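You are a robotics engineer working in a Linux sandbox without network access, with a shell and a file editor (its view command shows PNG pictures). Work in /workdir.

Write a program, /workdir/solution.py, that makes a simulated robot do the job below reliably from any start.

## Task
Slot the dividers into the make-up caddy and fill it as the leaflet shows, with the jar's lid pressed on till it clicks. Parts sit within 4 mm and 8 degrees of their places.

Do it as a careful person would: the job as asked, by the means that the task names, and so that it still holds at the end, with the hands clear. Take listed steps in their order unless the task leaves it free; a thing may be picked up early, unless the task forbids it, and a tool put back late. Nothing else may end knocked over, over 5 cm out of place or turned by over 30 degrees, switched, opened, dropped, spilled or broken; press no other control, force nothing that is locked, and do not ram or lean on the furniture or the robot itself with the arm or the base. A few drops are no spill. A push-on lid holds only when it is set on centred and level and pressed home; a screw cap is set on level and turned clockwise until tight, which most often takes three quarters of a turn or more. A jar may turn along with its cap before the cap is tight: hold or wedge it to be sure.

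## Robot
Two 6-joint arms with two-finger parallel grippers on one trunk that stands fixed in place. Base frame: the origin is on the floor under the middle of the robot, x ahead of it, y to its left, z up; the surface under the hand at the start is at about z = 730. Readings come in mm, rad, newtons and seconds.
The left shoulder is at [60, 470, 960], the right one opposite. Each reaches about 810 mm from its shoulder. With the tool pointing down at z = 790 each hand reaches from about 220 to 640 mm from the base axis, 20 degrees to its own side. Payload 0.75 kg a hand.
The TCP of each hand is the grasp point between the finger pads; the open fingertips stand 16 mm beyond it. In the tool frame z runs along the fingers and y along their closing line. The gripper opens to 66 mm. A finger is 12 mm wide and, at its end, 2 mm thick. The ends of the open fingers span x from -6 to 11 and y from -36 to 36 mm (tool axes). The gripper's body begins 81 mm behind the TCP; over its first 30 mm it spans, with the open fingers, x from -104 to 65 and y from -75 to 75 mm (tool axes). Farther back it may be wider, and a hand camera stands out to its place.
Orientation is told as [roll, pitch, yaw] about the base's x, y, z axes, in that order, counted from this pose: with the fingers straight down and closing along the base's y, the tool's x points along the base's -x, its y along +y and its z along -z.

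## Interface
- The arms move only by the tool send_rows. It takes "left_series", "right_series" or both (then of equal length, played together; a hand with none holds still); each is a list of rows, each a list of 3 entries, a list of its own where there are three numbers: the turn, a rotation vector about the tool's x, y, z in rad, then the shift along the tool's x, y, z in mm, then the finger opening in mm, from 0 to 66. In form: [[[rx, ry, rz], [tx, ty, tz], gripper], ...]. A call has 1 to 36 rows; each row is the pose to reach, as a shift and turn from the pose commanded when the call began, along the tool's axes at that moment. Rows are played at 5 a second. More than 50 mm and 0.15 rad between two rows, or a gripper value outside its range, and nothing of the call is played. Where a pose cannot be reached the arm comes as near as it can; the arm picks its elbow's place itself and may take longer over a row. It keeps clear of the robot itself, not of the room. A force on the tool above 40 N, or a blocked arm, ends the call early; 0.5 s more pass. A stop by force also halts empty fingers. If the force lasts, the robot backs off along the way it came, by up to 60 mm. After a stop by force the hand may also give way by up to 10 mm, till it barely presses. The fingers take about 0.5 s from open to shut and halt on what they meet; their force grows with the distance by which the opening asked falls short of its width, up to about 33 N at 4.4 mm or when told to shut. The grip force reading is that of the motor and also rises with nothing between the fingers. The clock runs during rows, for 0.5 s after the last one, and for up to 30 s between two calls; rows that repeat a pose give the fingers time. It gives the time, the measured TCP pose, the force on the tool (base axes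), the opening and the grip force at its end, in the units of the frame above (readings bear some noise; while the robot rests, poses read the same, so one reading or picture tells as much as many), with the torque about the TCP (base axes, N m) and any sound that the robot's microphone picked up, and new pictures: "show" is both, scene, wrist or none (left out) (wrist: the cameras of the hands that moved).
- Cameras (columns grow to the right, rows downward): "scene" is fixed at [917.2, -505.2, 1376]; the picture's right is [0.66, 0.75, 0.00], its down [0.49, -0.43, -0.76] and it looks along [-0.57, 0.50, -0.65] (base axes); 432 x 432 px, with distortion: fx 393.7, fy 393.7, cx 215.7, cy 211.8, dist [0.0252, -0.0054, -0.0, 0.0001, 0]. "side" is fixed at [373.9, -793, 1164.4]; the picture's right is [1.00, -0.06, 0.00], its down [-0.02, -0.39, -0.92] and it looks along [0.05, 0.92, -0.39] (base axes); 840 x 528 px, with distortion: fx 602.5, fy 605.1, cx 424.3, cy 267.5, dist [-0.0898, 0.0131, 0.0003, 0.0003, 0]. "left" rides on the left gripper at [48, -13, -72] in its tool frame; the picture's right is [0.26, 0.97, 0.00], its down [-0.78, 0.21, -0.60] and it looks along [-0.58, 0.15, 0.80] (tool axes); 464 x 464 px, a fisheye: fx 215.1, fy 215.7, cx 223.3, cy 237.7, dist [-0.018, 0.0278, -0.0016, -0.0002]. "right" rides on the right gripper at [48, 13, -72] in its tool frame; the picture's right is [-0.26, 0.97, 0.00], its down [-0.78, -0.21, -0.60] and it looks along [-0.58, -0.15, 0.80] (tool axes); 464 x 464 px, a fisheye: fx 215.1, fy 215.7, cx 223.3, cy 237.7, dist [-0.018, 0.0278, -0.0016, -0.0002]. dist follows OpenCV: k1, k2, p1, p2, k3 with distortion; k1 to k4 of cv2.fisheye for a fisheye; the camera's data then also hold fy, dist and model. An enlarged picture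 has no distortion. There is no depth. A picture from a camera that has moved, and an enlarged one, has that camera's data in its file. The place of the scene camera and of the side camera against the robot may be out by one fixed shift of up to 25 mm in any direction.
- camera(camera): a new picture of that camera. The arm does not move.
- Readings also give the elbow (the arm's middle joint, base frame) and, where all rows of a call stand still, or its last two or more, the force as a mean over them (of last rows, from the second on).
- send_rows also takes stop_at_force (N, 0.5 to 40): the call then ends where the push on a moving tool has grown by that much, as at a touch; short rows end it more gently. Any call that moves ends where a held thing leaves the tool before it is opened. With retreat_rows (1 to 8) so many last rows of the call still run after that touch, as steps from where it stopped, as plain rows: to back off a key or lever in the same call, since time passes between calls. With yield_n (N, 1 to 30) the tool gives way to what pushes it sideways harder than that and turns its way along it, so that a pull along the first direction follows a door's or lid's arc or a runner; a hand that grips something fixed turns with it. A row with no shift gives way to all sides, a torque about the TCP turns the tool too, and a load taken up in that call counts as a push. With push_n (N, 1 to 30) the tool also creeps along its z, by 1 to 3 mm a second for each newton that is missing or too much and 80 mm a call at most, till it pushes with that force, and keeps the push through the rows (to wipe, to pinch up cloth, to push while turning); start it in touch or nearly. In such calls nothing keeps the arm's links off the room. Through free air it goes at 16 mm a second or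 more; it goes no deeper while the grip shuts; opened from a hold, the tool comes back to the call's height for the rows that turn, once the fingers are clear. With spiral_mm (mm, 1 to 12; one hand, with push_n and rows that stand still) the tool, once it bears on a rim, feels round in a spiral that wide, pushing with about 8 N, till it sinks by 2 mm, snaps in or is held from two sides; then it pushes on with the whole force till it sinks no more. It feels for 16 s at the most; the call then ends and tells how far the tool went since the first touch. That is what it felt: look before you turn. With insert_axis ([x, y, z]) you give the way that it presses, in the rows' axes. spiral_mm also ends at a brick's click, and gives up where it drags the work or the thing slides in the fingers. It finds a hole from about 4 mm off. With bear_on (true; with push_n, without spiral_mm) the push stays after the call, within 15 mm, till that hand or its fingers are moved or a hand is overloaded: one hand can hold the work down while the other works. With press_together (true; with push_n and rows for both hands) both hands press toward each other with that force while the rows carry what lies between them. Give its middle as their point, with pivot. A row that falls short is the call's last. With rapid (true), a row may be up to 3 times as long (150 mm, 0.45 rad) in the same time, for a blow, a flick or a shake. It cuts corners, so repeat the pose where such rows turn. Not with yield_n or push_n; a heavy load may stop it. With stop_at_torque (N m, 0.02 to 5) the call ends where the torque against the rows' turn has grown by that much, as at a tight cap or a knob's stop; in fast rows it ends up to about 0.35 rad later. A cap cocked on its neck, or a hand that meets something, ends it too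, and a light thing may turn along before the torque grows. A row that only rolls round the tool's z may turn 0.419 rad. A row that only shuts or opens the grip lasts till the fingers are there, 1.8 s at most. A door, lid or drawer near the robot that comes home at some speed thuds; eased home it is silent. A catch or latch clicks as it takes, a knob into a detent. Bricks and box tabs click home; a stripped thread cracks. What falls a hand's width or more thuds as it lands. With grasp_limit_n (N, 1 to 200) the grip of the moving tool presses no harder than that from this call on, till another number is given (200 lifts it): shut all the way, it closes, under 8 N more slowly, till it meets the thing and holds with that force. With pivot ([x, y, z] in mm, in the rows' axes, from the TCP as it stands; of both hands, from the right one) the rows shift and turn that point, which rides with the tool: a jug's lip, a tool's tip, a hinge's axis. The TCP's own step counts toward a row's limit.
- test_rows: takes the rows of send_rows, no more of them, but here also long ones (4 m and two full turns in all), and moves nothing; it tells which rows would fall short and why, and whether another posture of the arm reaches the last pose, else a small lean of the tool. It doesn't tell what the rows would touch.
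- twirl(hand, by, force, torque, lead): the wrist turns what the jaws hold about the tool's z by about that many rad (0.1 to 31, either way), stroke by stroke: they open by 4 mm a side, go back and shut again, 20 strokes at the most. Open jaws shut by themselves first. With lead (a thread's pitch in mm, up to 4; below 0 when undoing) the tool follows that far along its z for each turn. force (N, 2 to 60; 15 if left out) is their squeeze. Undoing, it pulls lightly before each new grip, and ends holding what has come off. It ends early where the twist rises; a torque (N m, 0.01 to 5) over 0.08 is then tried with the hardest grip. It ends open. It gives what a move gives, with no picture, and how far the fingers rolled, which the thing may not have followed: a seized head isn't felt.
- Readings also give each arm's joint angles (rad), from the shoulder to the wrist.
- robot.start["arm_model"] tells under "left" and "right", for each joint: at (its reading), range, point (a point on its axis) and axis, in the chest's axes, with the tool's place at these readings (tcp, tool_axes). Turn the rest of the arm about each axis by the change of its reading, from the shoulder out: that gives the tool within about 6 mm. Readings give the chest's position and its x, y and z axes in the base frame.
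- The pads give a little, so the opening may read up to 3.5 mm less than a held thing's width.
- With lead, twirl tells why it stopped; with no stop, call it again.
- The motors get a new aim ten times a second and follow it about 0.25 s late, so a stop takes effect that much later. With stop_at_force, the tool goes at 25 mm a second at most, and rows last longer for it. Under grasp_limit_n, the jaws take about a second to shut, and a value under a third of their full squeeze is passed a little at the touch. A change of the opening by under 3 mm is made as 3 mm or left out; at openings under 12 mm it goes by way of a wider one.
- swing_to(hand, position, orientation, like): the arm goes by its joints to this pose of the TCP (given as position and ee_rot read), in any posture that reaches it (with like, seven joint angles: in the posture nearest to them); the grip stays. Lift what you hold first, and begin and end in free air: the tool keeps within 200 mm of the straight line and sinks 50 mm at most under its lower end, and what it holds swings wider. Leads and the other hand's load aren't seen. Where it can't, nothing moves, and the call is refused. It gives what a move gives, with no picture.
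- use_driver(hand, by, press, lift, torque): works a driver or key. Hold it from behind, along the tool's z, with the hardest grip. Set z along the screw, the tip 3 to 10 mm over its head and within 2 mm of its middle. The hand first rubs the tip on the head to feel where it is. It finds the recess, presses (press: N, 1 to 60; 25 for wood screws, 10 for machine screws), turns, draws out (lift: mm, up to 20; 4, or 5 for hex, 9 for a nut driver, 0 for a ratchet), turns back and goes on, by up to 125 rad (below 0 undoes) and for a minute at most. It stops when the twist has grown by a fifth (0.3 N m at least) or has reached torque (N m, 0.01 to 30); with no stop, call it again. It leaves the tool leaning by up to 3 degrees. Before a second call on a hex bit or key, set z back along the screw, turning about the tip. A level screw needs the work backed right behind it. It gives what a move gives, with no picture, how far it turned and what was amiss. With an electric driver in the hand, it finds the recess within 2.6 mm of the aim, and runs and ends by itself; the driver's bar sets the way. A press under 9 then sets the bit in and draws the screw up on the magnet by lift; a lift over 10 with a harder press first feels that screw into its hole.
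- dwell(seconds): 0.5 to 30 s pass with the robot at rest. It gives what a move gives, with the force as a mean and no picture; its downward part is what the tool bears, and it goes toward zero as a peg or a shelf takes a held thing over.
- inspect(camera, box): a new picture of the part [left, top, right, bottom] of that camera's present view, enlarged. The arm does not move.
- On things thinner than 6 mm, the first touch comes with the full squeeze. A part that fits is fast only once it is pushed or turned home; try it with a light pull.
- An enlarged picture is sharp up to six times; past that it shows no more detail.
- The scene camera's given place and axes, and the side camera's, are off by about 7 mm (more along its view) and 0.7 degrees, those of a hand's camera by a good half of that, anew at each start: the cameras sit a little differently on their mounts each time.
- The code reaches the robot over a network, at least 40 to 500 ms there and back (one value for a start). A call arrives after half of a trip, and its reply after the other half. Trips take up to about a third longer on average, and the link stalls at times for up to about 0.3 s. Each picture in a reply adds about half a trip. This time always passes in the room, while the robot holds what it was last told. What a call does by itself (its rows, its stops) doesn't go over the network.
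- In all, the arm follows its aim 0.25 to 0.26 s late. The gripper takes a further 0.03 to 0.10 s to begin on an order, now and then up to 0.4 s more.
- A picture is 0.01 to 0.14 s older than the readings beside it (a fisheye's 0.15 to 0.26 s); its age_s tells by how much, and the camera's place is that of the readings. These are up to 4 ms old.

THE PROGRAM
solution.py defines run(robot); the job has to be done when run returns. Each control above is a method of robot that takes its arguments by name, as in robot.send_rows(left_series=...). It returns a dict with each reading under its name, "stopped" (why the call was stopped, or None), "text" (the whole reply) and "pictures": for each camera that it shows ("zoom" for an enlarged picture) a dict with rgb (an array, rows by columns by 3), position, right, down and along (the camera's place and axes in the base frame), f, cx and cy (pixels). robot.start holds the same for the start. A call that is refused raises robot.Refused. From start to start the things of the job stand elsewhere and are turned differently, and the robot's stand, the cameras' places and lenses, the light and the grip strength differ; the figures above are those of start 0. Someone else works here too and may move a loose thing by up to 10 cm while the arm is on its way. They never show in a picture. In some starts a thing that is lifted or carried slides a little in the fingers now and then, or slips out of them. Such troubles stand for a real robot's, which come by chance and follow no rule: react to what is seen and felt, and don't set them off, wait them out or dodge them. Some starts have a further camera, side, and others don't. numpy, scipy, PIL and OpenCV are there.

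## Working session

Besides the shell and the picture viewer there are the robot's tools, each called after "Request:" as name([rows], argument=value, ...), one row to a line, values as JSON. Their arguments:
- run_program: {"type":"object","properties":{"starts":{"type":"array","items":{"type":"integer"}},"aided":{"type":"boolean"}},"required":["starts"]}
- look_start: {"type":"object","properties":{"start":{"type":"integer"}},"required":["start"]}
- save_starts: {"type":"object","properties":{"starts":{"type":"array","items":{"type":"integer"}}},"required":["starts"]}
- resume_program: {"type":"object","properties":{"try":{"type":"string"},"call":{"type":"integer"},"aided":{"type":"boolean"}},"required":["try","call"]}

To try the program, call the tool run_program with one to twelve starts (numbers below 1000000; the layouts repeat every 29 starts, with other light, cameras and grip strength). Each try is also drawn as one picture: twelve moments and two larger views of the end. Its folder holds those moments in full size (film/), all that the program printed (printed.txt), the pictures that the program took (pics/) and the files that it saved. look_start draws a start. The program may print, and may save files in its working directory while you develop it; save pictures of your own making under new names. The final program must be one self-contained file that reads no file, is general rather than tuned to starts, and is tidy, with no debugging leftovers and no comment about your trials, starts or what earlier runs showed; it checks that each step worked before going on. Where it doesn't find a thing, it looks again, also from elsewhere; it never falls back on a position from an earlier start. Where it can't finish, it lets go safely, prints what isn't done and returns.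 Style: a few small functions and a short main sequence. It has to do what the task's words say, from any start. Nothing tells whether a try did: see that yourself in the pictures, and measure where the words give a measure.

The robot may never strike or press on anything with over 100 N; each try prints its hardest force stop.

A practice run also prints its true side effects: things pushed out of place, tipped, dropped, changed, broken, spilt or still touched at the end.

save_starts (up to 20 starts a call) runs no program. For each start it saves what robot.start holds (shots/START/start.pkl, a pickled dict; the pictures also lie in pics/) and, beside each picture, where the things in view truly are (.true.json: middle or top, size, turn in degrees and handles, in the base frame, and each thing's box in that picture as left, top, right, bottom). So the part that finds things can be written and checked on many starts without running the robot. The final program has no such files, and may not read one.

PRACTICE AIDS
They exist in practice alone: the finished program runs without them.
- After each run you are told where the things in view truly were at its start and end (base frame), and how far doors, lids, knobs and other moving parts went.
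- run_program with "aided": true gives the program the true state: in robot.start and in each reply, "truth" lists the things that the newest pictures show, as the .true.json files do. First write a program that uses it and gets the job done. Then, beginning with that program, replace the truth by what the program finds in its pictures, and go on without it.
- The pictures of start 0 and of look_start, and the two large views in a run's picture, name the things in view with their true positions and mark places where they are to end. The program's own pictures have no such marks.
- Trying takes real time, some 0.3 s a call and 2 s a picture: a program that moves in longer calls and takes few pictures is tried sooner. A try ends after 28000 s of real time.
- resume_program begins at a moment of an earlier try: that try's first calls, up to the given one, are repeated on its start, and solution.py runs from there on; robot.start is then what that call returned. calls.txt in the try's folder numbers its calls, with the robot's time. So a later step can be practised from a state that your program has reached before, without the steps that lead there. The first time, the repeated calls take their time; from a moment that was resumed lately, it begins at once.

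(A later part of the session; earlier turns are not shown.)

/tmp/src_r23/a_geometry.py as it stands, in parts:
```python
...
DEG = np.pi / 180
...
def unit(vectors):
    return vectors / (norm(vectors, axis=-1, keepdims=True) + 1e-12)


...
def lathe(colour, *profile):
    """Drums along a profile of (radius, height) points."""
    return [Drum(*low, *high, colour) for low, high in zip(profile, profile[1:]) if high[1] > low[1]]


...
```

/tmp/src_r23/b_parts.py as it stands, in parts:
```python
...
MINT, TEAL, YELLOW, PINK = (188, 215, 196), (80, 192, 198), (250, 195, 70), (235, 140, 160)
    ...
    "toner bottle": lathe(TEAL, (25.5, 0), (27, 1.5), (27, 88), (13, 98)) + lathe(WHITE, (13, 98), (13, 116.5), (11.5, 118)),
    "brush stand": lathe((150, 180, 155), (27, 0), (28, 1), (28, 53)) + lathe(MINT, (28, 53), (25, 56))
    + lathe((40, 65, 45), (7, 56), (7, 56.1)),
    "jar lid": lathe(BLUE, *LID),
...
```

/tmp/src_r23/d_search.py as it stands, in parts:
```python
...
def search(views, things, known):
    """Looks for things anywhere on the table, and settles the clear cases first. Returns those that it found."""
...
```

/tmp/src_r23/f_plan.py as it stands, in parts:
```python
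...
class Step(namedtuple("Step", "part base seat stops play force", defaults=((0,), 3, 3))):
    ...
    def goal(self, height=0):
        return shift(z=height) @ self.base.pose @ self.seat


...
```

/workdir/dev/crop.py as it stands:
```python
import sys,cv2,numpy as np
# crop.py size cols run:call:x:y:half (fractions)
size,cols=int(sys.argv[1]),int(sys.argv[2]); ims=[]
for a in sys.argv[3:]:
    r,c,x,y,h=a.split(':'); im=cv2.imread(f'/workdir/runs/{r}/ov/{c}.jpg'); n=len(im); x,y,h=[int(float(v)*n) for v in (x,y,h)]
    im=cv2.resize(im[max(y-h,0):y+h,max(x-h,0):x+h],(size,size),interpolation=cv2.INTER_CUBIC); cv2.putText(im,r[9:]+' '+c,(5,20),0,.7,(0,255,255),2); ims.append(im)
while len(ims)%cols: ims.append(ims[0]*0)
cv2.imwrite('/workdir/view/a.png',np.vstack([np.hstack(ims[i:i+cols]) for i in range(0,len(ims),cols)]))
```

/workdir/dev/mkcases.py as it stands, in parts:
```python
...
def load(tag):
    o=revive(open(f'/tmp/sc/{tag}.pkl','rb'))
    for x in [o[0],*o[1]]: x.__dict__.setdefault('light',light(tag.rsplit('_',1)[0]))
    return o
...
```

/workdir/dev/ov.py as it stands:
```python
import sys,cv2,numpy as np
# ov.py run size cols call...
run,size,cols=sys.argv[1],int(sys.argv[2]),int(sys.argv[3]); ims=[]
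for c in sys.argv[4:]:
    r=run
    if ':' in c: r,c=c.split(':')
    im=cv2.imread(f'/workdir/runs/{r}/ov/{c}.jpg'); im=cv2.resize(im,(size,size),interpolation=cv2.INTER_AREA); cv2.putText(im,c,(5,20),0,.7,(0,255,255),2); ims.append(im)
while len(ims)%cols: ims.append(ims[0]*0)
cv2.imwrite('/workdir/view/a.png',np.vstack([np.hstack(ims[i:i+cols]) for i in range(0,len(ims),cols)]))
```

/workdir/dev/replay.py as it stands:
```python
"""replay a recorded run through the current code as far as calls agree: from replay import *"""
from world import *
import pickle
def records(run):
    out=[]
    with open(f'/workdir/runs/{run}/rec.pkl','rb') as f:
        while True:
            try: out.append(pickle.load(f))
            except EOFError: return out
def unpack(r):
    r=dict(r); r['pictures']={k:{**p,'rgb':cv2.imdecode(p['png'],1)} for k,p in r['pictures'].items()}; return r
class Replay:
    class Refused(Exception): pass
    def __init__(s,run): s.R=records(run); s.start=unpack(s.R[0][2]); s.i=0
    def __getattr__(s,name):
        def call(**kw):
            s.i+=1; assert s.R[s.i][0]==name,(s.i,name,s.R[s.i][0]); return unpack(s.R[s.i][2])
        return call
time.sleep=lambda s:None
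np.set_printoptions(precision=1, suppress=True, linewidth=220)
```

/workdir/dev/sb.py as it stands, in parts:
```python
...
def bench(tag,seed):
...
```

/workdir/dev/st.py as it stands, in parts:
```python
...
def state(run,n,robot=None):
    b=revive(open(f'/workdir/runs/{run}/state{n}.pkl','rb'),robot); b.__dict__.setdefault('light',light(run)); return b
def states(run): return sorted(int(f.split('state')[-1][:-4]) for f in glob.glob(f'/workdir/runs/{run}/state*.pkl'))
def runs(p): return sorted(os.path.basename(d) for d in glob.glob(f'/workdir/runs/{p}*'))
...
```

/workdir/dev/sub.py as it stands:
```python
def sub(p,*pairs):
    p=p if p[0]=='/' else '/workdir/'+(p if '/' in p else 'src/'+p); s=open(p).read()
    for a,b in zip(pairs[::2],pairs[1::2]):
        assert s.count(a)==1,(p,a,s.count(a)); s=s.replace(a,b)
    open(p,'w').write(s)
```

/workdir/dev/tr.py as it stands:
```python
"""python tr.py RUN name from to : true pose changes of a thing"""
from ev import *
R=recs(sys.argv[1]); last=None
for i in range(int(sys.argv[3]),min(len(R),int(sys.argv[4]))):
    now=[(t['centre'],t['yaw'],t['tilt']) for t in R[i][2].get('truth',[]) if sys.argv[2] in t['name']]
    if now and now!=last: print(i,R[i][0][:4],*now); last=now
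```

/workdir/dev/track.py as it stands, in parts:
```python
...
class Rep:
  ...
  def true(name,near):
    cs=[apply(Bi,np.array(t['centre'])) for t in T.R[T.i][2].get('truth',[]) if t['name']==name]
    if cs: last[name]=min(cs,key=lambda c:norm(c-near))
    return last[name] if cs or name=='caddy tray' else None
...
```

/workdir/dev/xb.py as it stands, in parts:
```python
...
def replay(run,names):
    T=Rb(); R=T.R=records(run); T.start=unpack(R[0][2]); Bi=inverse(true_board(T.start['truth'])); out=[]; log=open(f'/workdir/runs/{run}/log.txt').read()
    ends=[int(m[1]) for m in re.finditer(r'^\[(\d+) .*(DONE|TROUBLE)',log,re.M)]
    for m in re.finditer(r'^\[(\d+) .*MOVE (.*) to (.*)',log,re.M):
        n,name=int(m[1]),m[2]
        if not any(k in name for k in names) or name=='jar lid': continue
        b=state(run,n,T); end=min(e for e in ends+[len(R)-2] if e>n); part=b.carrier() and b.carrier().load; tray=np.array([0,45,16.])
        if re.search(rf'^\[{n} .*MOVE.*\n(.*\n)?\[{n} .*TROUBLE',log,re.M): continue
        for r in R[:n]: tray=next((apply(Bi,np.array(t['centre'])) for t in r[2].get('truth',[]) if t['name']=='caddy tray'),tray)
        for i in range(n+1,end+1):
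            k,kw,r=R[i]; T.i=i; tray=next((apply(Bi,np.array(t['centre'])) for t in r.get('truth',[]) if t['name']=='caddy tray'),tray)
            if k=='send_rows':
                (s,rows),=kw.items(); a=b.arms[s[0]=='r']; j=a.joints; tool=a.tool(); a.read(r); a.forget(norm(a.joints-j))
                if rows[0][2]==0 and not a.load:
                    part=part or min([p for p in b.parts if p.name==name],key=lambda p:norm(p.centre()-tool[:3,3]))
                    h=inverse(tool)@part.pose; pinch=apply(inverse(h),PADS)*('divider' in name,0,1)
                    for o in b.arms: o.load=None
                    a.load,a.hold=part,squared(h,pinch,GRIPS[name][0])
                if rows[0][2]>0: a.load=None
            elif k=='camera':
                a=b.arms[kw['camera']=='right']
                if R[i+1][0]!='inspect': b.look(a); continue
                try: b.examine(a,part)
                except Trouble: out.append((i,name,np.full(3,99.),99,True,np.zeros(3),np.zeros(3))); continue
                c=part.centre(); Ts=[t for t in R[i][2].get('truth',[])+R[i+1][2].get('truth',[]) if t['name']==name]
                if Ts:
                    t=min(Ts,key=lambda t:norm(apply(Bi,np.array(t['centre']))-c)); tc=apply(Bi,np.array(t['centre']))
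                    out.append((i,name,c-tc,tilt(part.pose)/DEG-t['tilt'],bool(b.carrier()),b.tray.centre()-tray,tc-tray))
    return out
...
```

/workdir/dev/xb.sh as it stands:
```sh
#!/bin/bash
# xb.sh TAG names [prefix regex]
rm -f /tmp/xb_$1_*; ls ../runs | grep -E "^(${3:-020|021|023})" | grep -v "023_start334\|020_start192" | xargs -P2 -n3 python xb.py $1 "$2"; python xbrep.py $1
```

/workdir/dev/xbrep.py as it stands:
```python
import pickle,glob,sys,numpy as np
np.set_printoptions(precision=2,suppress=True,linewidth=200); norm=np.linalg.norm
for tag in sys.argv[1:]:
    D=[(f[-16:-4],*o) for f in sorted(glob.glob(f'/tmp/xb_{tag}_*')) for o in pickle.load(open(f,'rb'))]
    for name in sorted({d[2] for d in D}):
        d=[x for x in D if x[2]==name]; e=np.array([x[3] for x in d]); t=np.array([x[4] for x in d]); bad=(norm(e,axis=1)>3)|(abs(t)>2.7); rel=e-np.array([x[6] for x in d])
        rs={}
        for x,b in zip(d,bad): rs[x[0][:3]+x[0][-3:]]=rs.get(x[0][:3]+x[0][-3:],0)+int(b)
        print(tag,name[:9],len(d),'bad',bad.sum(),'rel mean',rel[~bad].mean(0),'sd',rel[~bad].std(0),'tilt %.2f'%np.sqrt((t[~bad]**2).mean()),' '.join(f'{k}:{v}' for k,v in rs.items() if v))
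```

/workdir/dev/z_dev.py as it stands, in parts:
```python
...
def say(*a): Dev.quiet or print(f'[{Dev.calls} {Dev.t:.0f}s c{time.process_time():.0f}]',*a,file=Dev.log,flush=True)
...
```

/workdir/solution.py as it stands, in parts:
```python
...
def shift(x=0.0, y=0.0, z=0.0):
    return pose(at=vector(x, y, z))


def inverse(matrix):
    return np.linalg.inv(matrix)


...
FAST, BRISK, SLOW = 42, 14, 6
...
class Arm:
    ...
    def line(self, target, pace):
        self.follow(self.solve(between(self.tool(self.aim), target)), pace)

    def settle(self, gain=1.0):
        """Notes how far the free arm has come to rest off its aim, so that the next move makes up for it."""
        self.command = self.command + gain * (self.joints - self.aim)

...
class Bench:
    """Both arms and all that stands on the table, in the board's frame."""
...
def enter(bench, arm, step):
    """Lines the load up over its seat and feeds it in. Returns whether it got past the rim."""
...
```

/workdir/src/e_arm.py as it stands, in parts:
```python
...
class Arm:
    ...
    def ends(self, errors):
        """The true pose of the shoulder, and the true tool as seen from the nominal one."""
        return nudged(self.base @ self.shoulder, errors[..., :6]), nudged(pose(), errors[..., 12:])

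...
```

```bash
cd /workdir/dev; python - <<'E'
from sub import sub
sub('b_parts.py','''lathe((150, 180, 155), (27, 0), (28, 1), (28, 53)) + lathe(MINT, (28, 53), (25, 56))
    + lathe((40, 65, 45), (7, 56), (7, 56.1)),''','''lathe((130, 160, 135), (27, 0), (28, 1), (28, 53)) + lathe((150, 180, 155), (28, 53), (25, 56))
    + lathe(MINT, (25, 56), (25, 56.1)) + lathe((40, 65, 45), (7, 56.1), (7, 56.2)),''')
E
time ./xb.sh d "handle"
```

```text
d handle di 373 bad 2 rel mean [-0.11  0.33  0.02] sd [0.59 0.52 0.45] tilt 0.43 020195:1 023328:1
real	2m14.555s
user	4m1.075s
sys	0m3.317s
```

```bash
cd /workdir/dev; python ov.py 023_start333 720 2 119a 119b 123a 123b
```

```text
(no output)
```

View /workdir/view/a.png

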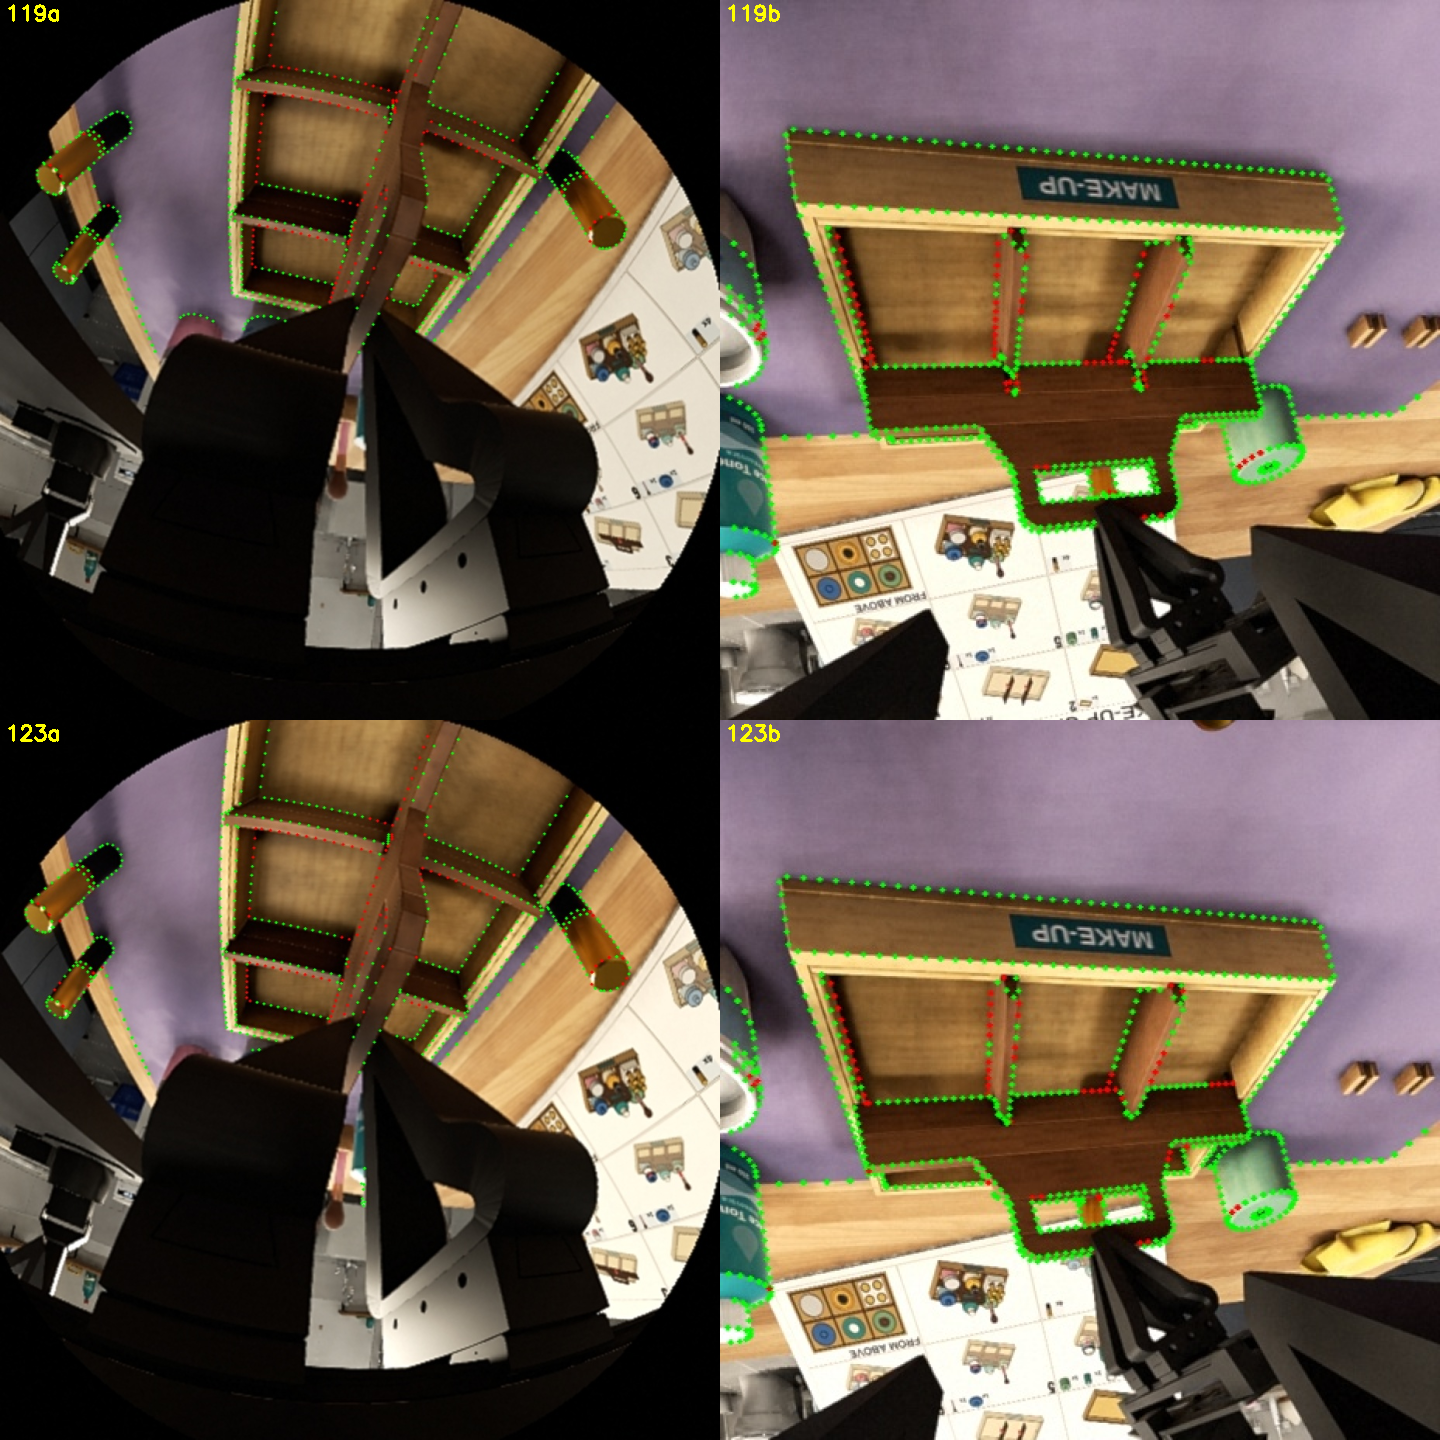

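```bash
cd /workdir/dev; python - <<'E'
import cv2
a=cv2.imread('/workdir/runs/020_start192/film.png'); print(a.shape); h=a.shape[0]
cv2.imwrite('/workdir/view/a.png',a[int(h*.58):])
E
python tr.py 020_start192 "caddy tray" 0 2000 | sed -n '1p;$p'; python - <<'E'
import json,glob
f=sorted(glob.glob('/workdir/shots/0/pics/*.true.json'))[0]; d=json.load(open(f)); print(str(d)[:900])
E
```

```text
(1000, 1280, 3)
0 star ([427.0, 36.0, 756.0], -80.0, 0)
643 send ([452.0, 120.0, 756.0], -60.0, 0)
{'time_s': 0.0, 'things': [{'name': 'short divider', 'centre': [482.0, 302.0, 758.0], 'size': [142.0, 5.0, 36.0], 'yaw': -3.0, 'tilt': 0, 'foot_top_z': [740.0, 776.0], 'box': [259, 184, 297, 248]}, {'name': 'short divider', 'centre': [480.0, 252.0, 758.0], 'size': [142.0, 5.0, 36.0], 'yaw': -3.0, 'tilt': 0, 'foot_top_z': [740.0, 776.0], 'box': [239, 177, 275, 243]}, {'name': 'handle divider', 'centre': [485.0, 352.0, 788.0], 'size': [230.0, 6.0, 96.0], 'yaw': -3.0, 'tilt': 0, 'foot_top_z': [740.0, 836.0], 'box': [268, 172, 328, 265]}, {'name': 'lipstick holder', 'centre': [351.0, 246.0, 766.0], 'size': [58.0, 58.0, 52.0], 'yaw': -2.0, 'tilt': 0, 'foot_top_z': [740.0, 792.0], 'box': [252, 128, 307, 179]}, {'name': 'gold lipstick', 'centre': [374.0, 184.0, 775.0], 'size': [20.0, 20.0, 70.0], 'yaw': 72.0, 'tilt': 0, 'foot_top_z': [740.0, 810.0], 'box': [233, 144, 250, 168]}, {'name': 'gold 
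```

View /workdir/view/a.png

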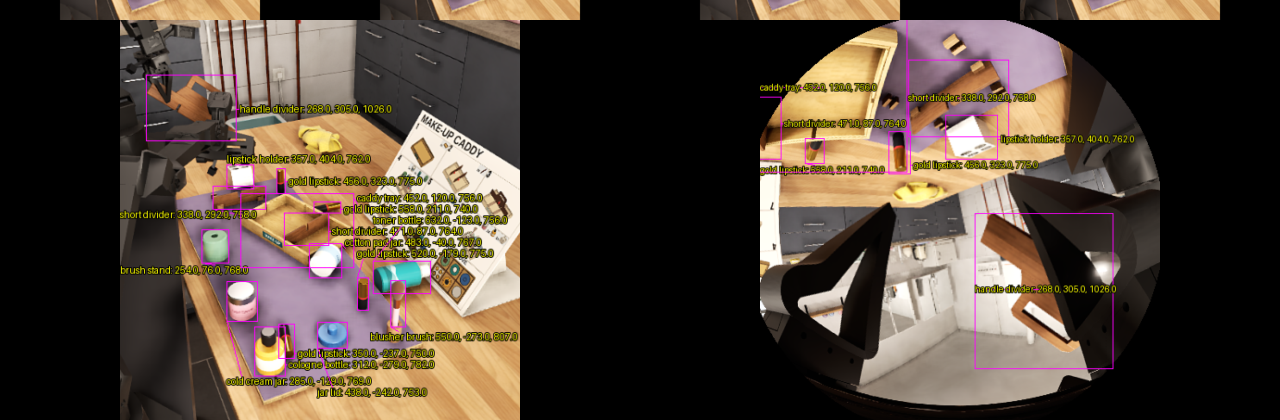

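```bash
cd /workdir/dev; sed -i 's/b.tray.centre()-tray,tc-tray))/b.tray.centre()-tray,tc-tray,inverse(b.tray.pose)@part.pose,a.name))/' xb.py; time ./xb.sh d divider "019|020|021|022|023"
```

```text
d handle di 560 bad 21 rel mean [-0.08  0.32  0.03] sd [0.56 0.52 0.43] tilt 0.42 020195:1 022298:19 023328:1
d short div 797 bad 47 rel mean [ 0.12 -0.    0.44] sd [0.78 0.79 0.65] tilt 0.96 019147:1 019152:1 019154:3 020175:2 020177:2 020180:2 020191:2 020196:2 021192:1 021274:1 022277:10 022293:1 022303:10 022308:2 022315:2 023325:1 023328:3 023336:1
real	9m16.906s
user	15m1.728s
sys	0m7.752s
```

```bash
cd /workdir/dev; cat > t80.py <<'E'
"""divider entry attempts: last free exam vs outcome"""
import pickle,glob,sys,re,numpy as np
np.set_printoptions(precision=1,suppress=True,linewidth=200); norm=np.linalg.norm
A=[]
for f in sorted(glob.glob('/tmp/xb_d_*')):
    run=f[10:-4]; D={o[0]:o for o in pickle.load(open(f,'rb')) if len(o)>7}; seq=[]
    for l in open(f'../runs/{run}/log.txt'):
        if l[0]!='[': continue
        n=int(l[1:].split()[0])
        m=re.search(r'\] +([lr]) \d+r at \[(.*?)\] off \[(.*?)\]\[(.*?)\] F',l)
        if m: last=[np.array(m[k].split(),float) for k in (2,3,4)]
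        if ' exam ' in l and n-1 in D: seq.append((D[n-1],last))
        if 'MOVE' in l or 'HOME' in l: seq=[]
        if 'ENTER' in l and seq:
            name=seq[0][0][1]; h=[s[0][7][2,3]-6 for s in seq]; free=[s for s,x in zip(seq,h) if x>27 and abs(s[0][7][2,0])<.02]
            if free and norm(seq[-1][0][2])<3:
                def six(s):
                    T=s[0][7].copy()
                    if 'short' in name: T=np.array([[0,1,0,0],[-1,0,0,38*np.sign(T[0,3])],[0,0,1,0],[0,0,0,1]])@T
                    L=115 if 'handle' in name else 71; sg=np.sign(T[0,0])
                    return np.array([T[0,3],T[1,3]-sg*L*T[1,0],T[1,3]+sg*L*T[1,0],T[2,3]-6-sg*L*T[2,0],T[2,3]-6+sg*L*T[2,0],T[1,2]*57.3])
                A.append((name,run,n,'True' in l,six(free[-1]),six(seq[-1]),seq[0][0][8]))
            seq=[]
for name in ('handle','short'):
    a=[x for x in A if name in x[0] and abs(x[4][0])<6]; ok=np.array([x[3] for x in a]); F=np.array([x[4] for x in a]); E=np.array([x[5] for x in a])
    kind=np.where(ok,'ok',np.where(E[:,3:5].min(1)>23,'both',np.where(E[:,3:5].max(1)<22.5,'deep',np.where(E[:,4]>E[:,3],'plus','minus'))))
    print(name,'columns: len lat- lat+ h- h+ roll')
    for k in sorted(set(kind)): s=kind==k; print(' ',k,s.sum(),'free',F[s].mean(0),'sd',F[s].std(0),'end',E[s].mean(0),E[s].std(0))
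    m=np.abs(F[:,:3]).max(1)
    for lo,hi in ((0,.5),(.5,.8),(.8,1.1),(1.1,1.5),(1.5,9)): s=(m>=lo)&(m<hi); print('   max off',lo,hi,s.sum(),'%.2f'%ok[s].mean())
    for c in range(3): print('   col',c,*[f'{lo}:{ok[s].sum()}/{s.sum()}' for lo in np.arange(-2,2,.5) for s in [(F[:,c].clip(-2,1.99)>=lo)&(F[:,c].clip(-2,1.99)<lo+.5)]])
    if len(sys.argv)>1 and sys.argv[1]==name:
        for x,k in zip(a,kind):
            if k!='ok': print(x[1][:3],x[1][-3:],x[2],x[6][0],k,x[4],x[5])
E
python t80.py handle
```

```text
handle columns: len lat- lat+ h- h+ roll
  both 11 free [ 0.1  0.1 -0.2 33.2 33.6 -0.1] sd [0.8 1.  1.3 4.6 5.3 0.3] end [ 0.8  2.   1.4 25.3 26.2  0.1] [1.  1.1 1.6 2.6 2.8 0.6]
  deep 3 free [ 0.2  0.  -0.1 30.5 30.4 -0.2] sd [0.3 0.2 0.1 0.5 0.4 0.1] end [ 0.4  0.5  0.4 13.7 13.5  0.4] [0.5 0.3 0.4 4.8 4.5 0.3]
  minus 8 free [ 0.   0.  -0.1 30.7 31.1 -0.1] sd [0.6 0.8 0.5 2.5 2.3 0.1] end [-1.   0.6  1.  25.4 16.5  0.4] [1.1 1.2 0.7 0.5 3.6 0.3]
  ok 49 free [-0.   0.3  0.2 30.8 30.8 -0.1] sd [0.8 0.7 0.8 2.3 2.5 0.2] end [-0.1  0.4  0.4 11.9 11.8 -0.1] [0.4 0.5 0.6 1.2 1.4 0.2]
  plus 29 free [ 0.2 -0.1 -0.2 32.4 32.3 -0.1] sd [0.7 0.9 0.9 3.6 3.8 0.2] end [ 1.   1.2  1.  15.5 25.3  0.2] [1.3 0.6 0.9 3.3 0.5 0.3]
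   max off 0 0.5 15 0.33
   max off 0.5 0.8 24 0.54
   max off 0.8 1.1 26 0.54
   max off 1.1 1.5 22 0.59
   max off 1.5 9 13 0.31
   col 0 -2.0:1/2 -1.5:3/5 -1.0:11/15 -0.5:10/25 0.0:13/24 0.5:7/20 1.0:4/9 1.5:0/0
   col 1 -2.0:1/7 -1.5:0/1 -1.0:3/8 -0.5:12/19 0.0:15/37 0.5:12/17 1.0:4/7 1.5:2/4
   col 2 -2.0:1/5 -1.5:2/3 -1.0:5/14 -0.5:10/22 0.0:15/29 0.5:6/12 1.0:10/15 1.5:0/0
019 147 126 l plus [ 0.2 -0.8 -0.9 30.5 30.7  0.1] [ 0.6  0.1  0.5  9.1 25.   0.4]
019 159 112 l deep [ 0.2 -0.2 -0.3 31.  30.9 -0.1] [ 0.2  0.9  0.9 16.9 15.5  0.7]
019 171 123 l plus [ 0.6 -2.4 -2.8 29.  28.5  0.3] [ 0.7 -0.2  1.5  8.6 25.3 -0.1]
019 171 136 l plus [ 0.9  0.3  0.2 30.7 30.9 -0.1] [ 1.   1.   1.6 17.7 25.7  0.1]
019 171 151 l plus [ 0.4  0.2 -0.3 30.7 30.5 -0.2] [ 0.7  0.9  1.2 15.6 25.2  0.4]
019 171 165 l plus [ 0.4  0.3  1.2 32.2 32.  -0.3] [ 0.7  1.2  0.8 17.3 25.2  0.2]
020 174 121 l plus [-0.   0.2  0.6 31.6 31.  -0.1] [ 0.3  1.1  1.2 11.5 24.7 -0.3]
020 174 137 l both [-0.7  0.4  1.1 27.6 28.  -0.5] [ 0.8  2.   2.8 24.5 25.4  0. ]
020 174 154 l plus [ 0.6  0.1 -0.8 41.  41.2  0.2] [ 0.6  1.7  1.2 22.  25.2 -0.3]
020 174 170 l plus [ 0.5 -1.6 -1.  40.  39.   0.5] [ 3.   2.3  1.9 22.5 26.1 -0.2]
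020 177 263 l plus [-1.9 -0.  -0.7 29.5 28.2  0.2] [ 0.6  1.2  0.9 14.5 25.1  0.3]
020 177 279 l plus [-0.1  0.2 -0.2 30.4 29.9 -0.2] [ 0.3  1.4  1.4 14.6 25.1 -0.1]
020 177 293 l both [-0.5  0.4 -0.  27.4 27.3 -0.2] [ 0.3  0.6 -0.2 24.4 24.5 -0.3]
020 180 147 l plus [-0.4 -0.9  0.2 30.8 29.9  0.2] [ 0.8  0.8 -1.  13.4 25.6  0.5]
020 180 162 l plus [-0.9 -0.1  1.  30.8 29.5 -0.2] [ 1.   1.1  0.  14.9 25.6  0.3]
020 180 174 l plus [ 0.3  1.   1.4 30.4 30.5 -0.4] [ 0.4  1.2  1.6 14.2 25.   0.1]
020 180 189 l plus [ 0.7  0.   0.1 31.6 32.4 -0. ] [ 0.4  1.1  0.4 17.1 25.2  0.2]
020 181 176 r minus [-0.3  0.5  0.3 31.7 30.9 -0.1] [-1.3  1.8  1.1 25.8 21.2  0.6]
020 181 189 r both [-0.5  0.1 -0.1 31.2 30.7  0. ] [-0.7  0.8  1.7 25.3 23.2  0.7]
020 182 115 l minus [-0.9 -0.5  0.7 29.8 29.5 -0.2] [-3.6 -0.5  0.3 26.1 13.9 -0.2]
020 182 130 l plus [ 0.4 -0.5 -1.  31.3 31.   0. ] [ 1.1  1.5  0.9 17.9 24.5  0.5]
021 273 214 r minus [ 1.1 -0.5 -0.9 29.8 30.4 -0.1] [-0.6  1.8  1.5 25.  19.1  0.7]
021 274 252 r minus [ 0.  -0.4 -0.2 27.  28.6  0.3] [-1.  -0.2  2.  25.8 14.6  0.2]
021 274 267 r minus [ 0.6  1.1 -0.6 30.7 31.4 -0.1] [-0.9 -0.2  1.8 25.3 14.7  0.5]
022 277 223 r minus [-0.2  1.  -0.3 29.8 29.9 -0.1] [-0.7 -1.2  0.7 24.9 14.   0.7]
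022 290 162 l both [ 0.7  0.5  0.9 39.9 42.1 -0.1] [ 2.6  2.   1.7 23.8 26.1  0. ]
022 312 254 r minus [-0.2 -1.3  0.  30.5 31.4 -0.1] [-0.4  1.3  1.1 24.4 22.6  0.6]
023 319 118 l both [ 0.2 -0.3  0.3 35.4 35.4  0.1] [ 2.3  1.9  1.1 24.4 26.2 -0.2]
023 319 133 l both [ 1.3  1.2  1.  42.  43.4 -0.3] [ 1.1  4.8  4.1 25.7 26.3 -0.4]
023 319 150 l plus [ 1.1  0.6 -0.4 40.  41.4 -0. ] [ 0.9  1.4  0.8 17.8 25.6  0.2]
023 319 167 l both [ 0.8 -1.7 -1.5 37.1 37.8  0.7] [ 0.6  1.6  2.  24.2 25.1  0.5]
023 319 182 l both [ 0.2 -0.  -0.8 30.8 31.1 -0.2] [ 0.6  1.1  1.7 23.9 25.2 -0.1]
023 320 106 l plus [ 0.7  1.2  0.2 32.1 32.1 -0.1] [ 0.3  1.  -0.3 14.1 25.2  0.3]
023 320 120 l plus [ 0.7  0.2  0.4 30.6 31.1 -0.3] [ 0.5 -0.  -0.3 14.7 25.4 -0.1]
023 325 111 l plus [-0.2  0.4  0.6 30.9 29.6 -0. ] [ 0.8  1.1 -0.4 13.  25.1  0.5]
023 325 125 l plus [ 0.9  0.3  0.3 30.7 30.4 -0.2] [ 0.3  1.3  0.7 14.4 24.5  0.2]
023 328 202 r minus [-0.2  0.3  0.4 36.4 36.7 -0.2] [ 0.3  2.4 -0.2 25.6 12.1 -0. ]
023 328 220 r deep [-0.3  0.1 -0.  30.7 30.1 -0.1] [ 1.2  0.1  0.1 17.4  7.3  0.5]
023 330 143 l both [-0.  -1.7 -3.4 30.  29.4  0. ] [-1.1  3.4 -2.4 25.3 26.2  1.6]
023 330 156 l both [-1.3  0.1  0.  30.1 29.6 -0.4] [ 0.8  1.9  2.7 24.  25.6  0.2]
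023 330 171 l deep [ 0.5  0.3  0.  29.9 30.  -0.3] [-0.1  0.6  0.2  6.9 17.7  0.1]
023 330 187 l plus [-1.   1.5  0.7 29.4 28.7 -0.2] [ 1.1  2.1  3.2 20.4 25.8  0.5]
023 330 203 l plus [-0.4 -1.6 -0.6 37.6 37.4 -0.2] [ 5.9  1.3  0.6 14.9 26.5 -0.4]
023 330 221 l plus [ 1.3 -0.7 -0.2 39.4 40.1  0.1] [ 0.8  1.4  1.8 15.7 25.   0.3]
023 330 260 l both [ 1.1  1.8  0.7 33.3 34.8 -0.6] [ 1.1  1.8  0.7 33.3 34.8 -0.6]
023 333 123 l plus [ 0.7  0.5  0.2 29.6 30.5 -0.1] [ 0.3  1.2  0.2 12.9 24.9  0.3]
023 333 135 l plus [ 0.7  0.3 -0.3 30.1 30.5 -0.1] [ 0.3  1.3  0.8 12.5 25.   0.2]
023 333 149 l plus [ 0.2  0.3 -0.1 31.5 31.6  0. ] [ 0.   1.4  1.6 18.3 25.   0.1]
023 333 162 l plus [-0.4 -1.8 -2.4 37.6 36.5  0.1] [ 0.6  1.8  2.4 21.  25.6  0.7]
023 333 175 l plus [-0.3  0.7 -0.6 28.9 29.4 -0.3] [ 0.5  1.3  1.1 12.8 25.4  0.5]
023 333 189 l plus [-0.1  0.2  0.1 30.8 30.7 -0.3] [ 5.3  2.1  1.9 15.8 26.6 -0.5]
short columns: len lat- lat+ h- h+ roll
  both 29 free [ 0.   0.2  0.1 30.1 30.  -0.1] sd [0.9 1.  1.1 3.  3.2 0.5] end [ 0.5 -0.2  0.  26.1 26.5 -0.1] [1.  1.7 2.3 2.2 2.  0.6]
  deep 3 free [ 0.5  1.   0.9 28.5 28.7 -0.5] sd [0.3 0.6 0.2 0.6 0.6 0.2] end [-0.2  1.  -0.3 10.4 14.6  0.2] [0.2 0.6 0.7 2.1 0.4 0.2]
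  minus 2 free [ 0.8 -0.1  0.5 29.  28.9 -0.2] sd [0.7 1.3 2.3 0.9 0.6 0.3] end [-3.  -0.  -0.2 25.9 11.3  0.1] [3.8 0.1 0.3 1.7 3.7 0.1]
  ok 95 free [ 0.1  0.1 -0.1 29.4 29.6 -0. ] sd [1.  0.9 1.  2.5 2.7 0.4] end [-0.2  0.2 -0.1  9.9 10.1 -0.1] [0.5 0.8 0.8 1.4 1.6 0.5]
  plus 18 free [ 0.3  0.   0.  30.2 30.7 -0.7] sd [1.3 1.9 2.2 3.8 3.9 0.9] end [ 2.1 -1.1 -1.1 15.  26.2 -0.3] [2.1 3.1 3.3 5.  0.9 0.6]
   max off 0 0.5 13 0.92
   max off 0.5 0.8 28 0.71
   max off 0.8 1.1 31 0.52
   max off 1.1 1.5 29 0.72
   max off 1.5 9 46 0.57
   col 0 -2.0:1/3 -1.5:12/15 -1.0:16/22 -0.5:21/30 0.0:13/28 0.5:13/25 1.0:13/14 1.5:6/10
   col 1 -2.0:4/9 -1.5:7/9 -1.0:15/21 -0.5:25/31 0.0:13/24 0.5:16/29 1.0:10/12 1.5:5/12
   col 2 -2.0:10/17 -1.5:8/10 -1.0:20/26 -0.5:10/16 0.0:20/24 0.5:11/23 1.0:9/15 1.5:7/16
```

```bash
cd /workdir/dev; cat > t81.py <<'E'
"""radial/tangential offset of the part from its goal at each exam of an entry, free parts"""
from st import *
import re,collections
S=collections.defaultdict(list)
for pre in ('020','021','022','023'):
 for run in runs(pre):
  b=state(run,states(run)[0]); sh={a.name[0]:a.ends(a.errors)[0][:2,3] for a in b.arms}; seq=[]
  for l in open(f'/workdir/runs/{run}/log.txt'):
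    if 'MOVE' in l: name=l.split('MOVE ')[1].split(' to ')[0]
    m=re.search(r'\] +([lr]) (\d+)r at \[(.*?)\] off \[(.*?)\]\[(.*?)\] F \[(.*?)\]',l)
    if m:
        at,off,rot,F=[np.array(m[k].split(),float) for k in (3,4,5,6)]; u=unit(at[:2]-sh[m[1]]); M=np.array([[*u,0],[-u[1]*(1 if m[1]=='l' else -1),u[0]*(1 if m[1]=='l' else -1),0],[0,0,1]])
        seq.append(('s',int(m[2]),at[2]-off[2],M@off,M@(off+np.cross(rot*DEG,(0,0,-100))),M@F))
    if ' exam ' in l: seq.append(('e',))
    if 'ENTER' in l:
        es=[i for i,s in enumerate(seq) if s[0]=='e']; s=[x for x in seq if x[0]=='s']
        downs=[(a,c) for a,c in zip(s,s[1:]) if 5<a[2]-c[2]<24 and c[1]<9][-3:]
        kind='handle' if 'handle' in name else 'short' if 'short' in name else 'lip' if 'gold' in name else 'cell'
        for i in es[:-1]:
            if seq[i+1][0]=='s' and seq[i-1][0]=='s' and 5<seq[i-1][2]-seq[i+1][2]<24 and (kind!='handle' or 115<seq[i+1][2]<131): S[kind,'True' in l].append(np.r_[seq[i-1][4],seq[i+1][4],seq[i+1][3],seq[i+1][5]])
    if 'ENTER' in l or 'HOME' in l or 'next' in l: seq=[]
for k,v in sorted(S.items()): v=np.array(v); print(k,len(v),'before(100 below)',v.mean(0)[:3],'after',v.mean(0)[3:6],'sd',v.std(0)[3:6],'tcp after',v.mean(0)[6:9],v.std(0)[6:9],'F',v.mean(0)[9:])
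E
python t81.py
```

```text
('cell', False) 1 before(100 below) [-0.1  0.7 -0.3] after [-0.2  0.1  0.5] sd [0. 0. 0.] tcp after [-0.1  0.2  0.5] [0. 0. 0.] F [ -1.5 -12.3  -5.4]
('cell', True) 280 before(100 below) [-0.4 -0.  -0.3] after [-0.   0.   0.3] sd [1.2 0.8 1.5] tcp after [0.  0.1 0.3] [0.8 0.7 1.5] F [0.1 0.3 2.3]
('handle', False) 50 before(100 below) [-0.7 -0.2 -0.8] after [1.5 0.7 4.1] sd [1.2 0.9 1.7] tcp after [0.8 0.7 4.1] [0.9 0.8 1.7] F [0.6 1.9 4.5]
('handle', True) 54 before(100 below) [-0.3  0.3 -0.1] after [0.  0.4 0.5] sd [0.6 0.4 1.1] tcp after [-0.   0.3  0.5] [0.5 0.3 1.1] F [ 0.1 -0.6  2.8]
('lip', True) 129 before(100 below) [-0.3 -0.1 -0.2] after [ 0.2 -0.1  0.3] sd [1.1 0.8 1.3] tcp after [ 0.1 -0.   0.3] [0.8 0.7 1.3] F [0.1 0.2 3.2]
('short', False) 9 before(100 below) [ 0.5 -0.   0.6] after [ 3.2 -0.7  7. ] sd [1.5 1.2 4.3] tcp after [ 2.2 -0.6  7. ] [1.  1.1 4.3] F [-0.9 11.2  7.1]
('short', True) 84 before(100 below) [-0.6  0.2 -0.8] after [ 1.1 -0.1  1.5] sd [1.6 0.6 1.9] tcp after [ 0.9 -0.   1.5] [1.1 0.4 1.9] F [0.6 1.9 2.9]
```

```bash
cd /workdir/dev; cat > x_bias.py <<'E'

# experiment: divider entries aimed short of the seat
_put=put
def put(bench,arm,step):
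    if 'divider' in step.part.name and step.base is bench.tray:
        for bias in np.random.permutation([0,.7,1.4]*(4 if 'handle' in step.part.name else 1)):
            radial=unit((step.goal()-arm.base@arm.shoulder)[:3,3]*(1,1,0))
            ok=enter(bench,arm,step._replace(seat=shift(*-bias*radial)@step.seat)); say('BIAS',step.part.name,bias,ok)
            arm.line(step.goal(step.stops[0]+10)@inverse(arm.hold),BRISK); arm.settle()
    _put(bench,arm,step)
_undone=Bench.undone
Bench.undone=lambda b:[s for s in _undone(b) if 'divider' in s.part.name]
E
./build.sh dev "" x_bias.py; tail -15 ../solution.py | head -5; cat build.sh; sed -n 110,229p ../src/f_plan.py
```

```text
    class Loader(pickle.Unpickler):
        def persistent_load(s,n): return robot if n=='ROBOT' else globals()[n]
    b=Loader(open(path,'rb')).load()
    for t in b.scenery+b.fixtures+b.parts: at=t.pose; t.__dict__.clear() if False else None; t.__dict__.pop('skin',0); t.__dict__.pop('feelers',0); t.__init__(t.name,SHAPES[t.name],at)
    return b
#!/bin/bash
# build.sh            -> final file;  build.sh dev [state.pkl] [extra.py] -> with harness
cd /workdir
if [ "$1" = dev ]; then
  ( echo "import os; os.environ['OPENBLAS_NUM_THREADS']='1'"; cat src/*.py; echo "RESUME='${2:+/workdir/runs/$2}'"; cat dev/z_dev.py $3 ) > solution.py
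else cat src/*.py > solution.py; fi
python -m py_compile solution.py && rm -rf __pycache__
def meeting(arms, tools):
    """How awkward it is for both hands, in these poses on a part, to meet in the air, and the part's best pose for it."""
    poses = arms[0].base @ shift(460, 0, BOARD_TOP + 270) @ pose(Rotation.random(6000, DICE).as_matrix())
    poses = poses @ shift(*-tools[0][:3, 3])
    costs = 0
    for arm, tool in zip(arms, tools):
        pointing = (inverse(arm.base) @ poses @ tool)[:, :3, 2]
        costs += effort(arm, poses @ tool, None, arm.outward, []) + pointing @ (0, 3 * arm.side, 1)
    return max(costs.min(), 0), poses[costs.argmin()]


class Step(namedtuple("Step", "part base seat stops play force", defaults=((0,), 3, 3))):
    """A part's seat on a base; the heights above it of the rim and of further checks; the play; the push home."""

    def goal(self, height=0):
        return shift(z=height) @ self.base.pose @ self.seat


class Route:
    """The easiest way for a step's part: straight to its seat, or changing grip on the mat or in the air."""

    def __init__(self, arms, step, obstacles):
        self.arms, self.step, self.part, self.obstacles = arms, step, step.part, obstacles
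        self.grips, leans, self.tools = grasps(self.part.name)
        self.spins, self.spots = spins(self.part.name), None
        unhandy = ((leans - 25 * DEG) / (45 * DEG)) ** 2 + [
            0.2 * GRIPS[self.part.name].index(grip) + (grip.x / 25) ** 2 for grip in self.grips]
        unhandy += DICE.uniform(0, self.part.setbacks, len(leans))
        self.to_go = {arm: self.efforts(arm, step.goal()).min(1) + unhandy for arm in arms}

    def efforts(self, arm, at, out=UP, extra=(), swivel=0):
        """The effort of holding the part at a pose, by grasp and spin."""
        costs = []
        for grip in dict.fromkeys(self.grips):
            tools = swivelled(at @ self.spins @ self.tools[[one is grip for one in self.grips], None], swivel)
            costs.append(effort(arm, tools.reshape(-1, 4, 4), grip, out, [*self.obstacles, *extra]))
        return np.concatenate(costs).reshape(-1, len(self.spins))

    def add_detours(self):
        poses = free_spots(self.part, self.obstacles)
        tables = [{arm: self.efforts(arm, at).min(1) for arm in self.arms} for at in poses]
        for arm, other in [self.arms, self.arms[::-1]] * 3:
            onward = [3 + min((table[taker] + self.to_go[taker]).min() for taker in self.arms) for table in tables]
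            by_air = (handovers(self.part.name) + self.to_go[other]).min(1)
            self.to_go[arm] = np.min([self.to_go[arm], by_air] + [table[arm] + rest for table, rest in zip(tables, onward)], 0)
        self.spots = list(zip(poses, onward))

    def choose(self, offers):
        """The cheapest offer. Detours are weighed only if the straight way is hard."""
        best = min(offers(), key=lambda offer: offer[0])
        if self.spots is None and best[0] > 6:
            self.add_detours()
            return self.choose(offers)
        return best

    def grasp(self, giver=None):
        """The cost, arm, grip, tool pose on the part and way out for taking it, from a giver if there is one.

        Beside a lying part the fingertips may just touch the ground, and a slim one may be taken askew.
        """
        at, lying = self.part.pose, tilt(self.part.pose) > 1 and not giver
        swivels = SWIVELS if lying and self.part.high[0] < 15 else [0]

        def offers():
            for arm, swivel in itertools.product([arm for arm in self.arms if arm is not giver], swivels):
                out, extra = (arm.outward, [giver.body()]) if giver else (UP, [])
                costs = self.efforts(arm, shift(z=3 * lying) @ at, out, extra, swivel) + self.to_go[arm][:, None]
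                costs += passing(giver.grip, inverse(giver.hold), self.spins @ self.tools[:, None]) if giver else 0
                index, spin = np.unravel_index(costs.argmin(), costs.shape)
                tool = swivelled(at @ self.spins[spin] @ self.tools[index], swivel)
                yield costs.min() + 30 * swivel ** 2, arm, self.grips[index], inverse(at) @ tool, out
        return self.choose(offers)

    def next_stop(self, arm, other, toll):
        """The cost, kind and pose of the next stop for the part in an arm's hand. A detour costs a toll."""
        held = inverse(arm.hold)

        def offers():
            for at, onward in [(self.step.goal(), 0)] + [(at, rest + toll) for at, rest in self.spots or ()]:
                costs = effort(arm, at @ self.spins @ held, arm.grip, UP, self.obstacles)
                yield costs.min() + onward, "spot" if onward else "goal", at @ self.spins[costs.argmin()]
            if self.spots is not None:
                heading = 0 if arm.grip.edgewise else np.arctan2(-held[0, 1], held[1, 1])
                takers = np.vstack(turn(z=[heading, heading + np.pi])[:, None] @ self.tools)
                costs = passing(arm.grip, held, takers) + np.tile(self.to_go[other], 2)
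                for index in np.argsort(costs)[:32:4]:
                    cost, at = meeting((arm, other), (held, takers[index]))
                    yield costs[index] + cost + toll, "air", at
        return self.choose(offers)


def rehearse(things, steps):
    """Twins of things, standing as they will after some steps."""
    scene = {thing: thing.moved(thing.pose) for thing in things}
    for step in steps:
        scene[step.part].pose = scene[step.base].pose @ step.seat
    return scene


def difficulty(arms, things, steps):
    """The cost of the last of some steps, once the others are done."""
    scene, last = rehearse(things, steps[:-1]), steps[-1]
    return Route(arms, last._replace(part=scene.pop(last.part), base=scene[last.base]), [*scene.values()]).grasp()[0]


def clearing(arms, things, board, steps):
    """Steps that first stand aside the parts that would be hard to get at, or in the way, when their turn comes."""
    asides = []
    for count, step in enumerate(steps, 1):
        cost = difficulty(arms, things, asides + steps[:count])
        near = sorted((later.part for later in steps[count:]), key=lambda part: norm(part.centre() - step.part.centre()))
        for part in [step.part, *near[:2], step.part]:
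            if cost < HARD or any(aside.part is part for aside in asides):
                continue
            for spot in free_spots(part, [*rehearse(things, asides).values()])[:1]:
                trial = asides + [Step(part, board, spot)]
                first, then = difficulty(arms, things, trial), difficulty(arms, things, trial + steps[:count])
                if first < np.inf and first + then <= cost:
                    asides, cost = trial, then
    return asides
cat: x_bias.py: No such file or directory
```

```bash
cd /workdir/dev; ./build.sh dev "" dev/x_bias.py; tail -4 ../solution.py
```

```text
            arm.line(step.goal(step.stops[0]+10)@inverse(arm.hold),BRISK); arm.settle()
    _put(bench,arm,step)
_undone=Bench.undone
Bench.undone=lambda b:[s for s in _undone(b) if 'divider' in s.part.name]
```

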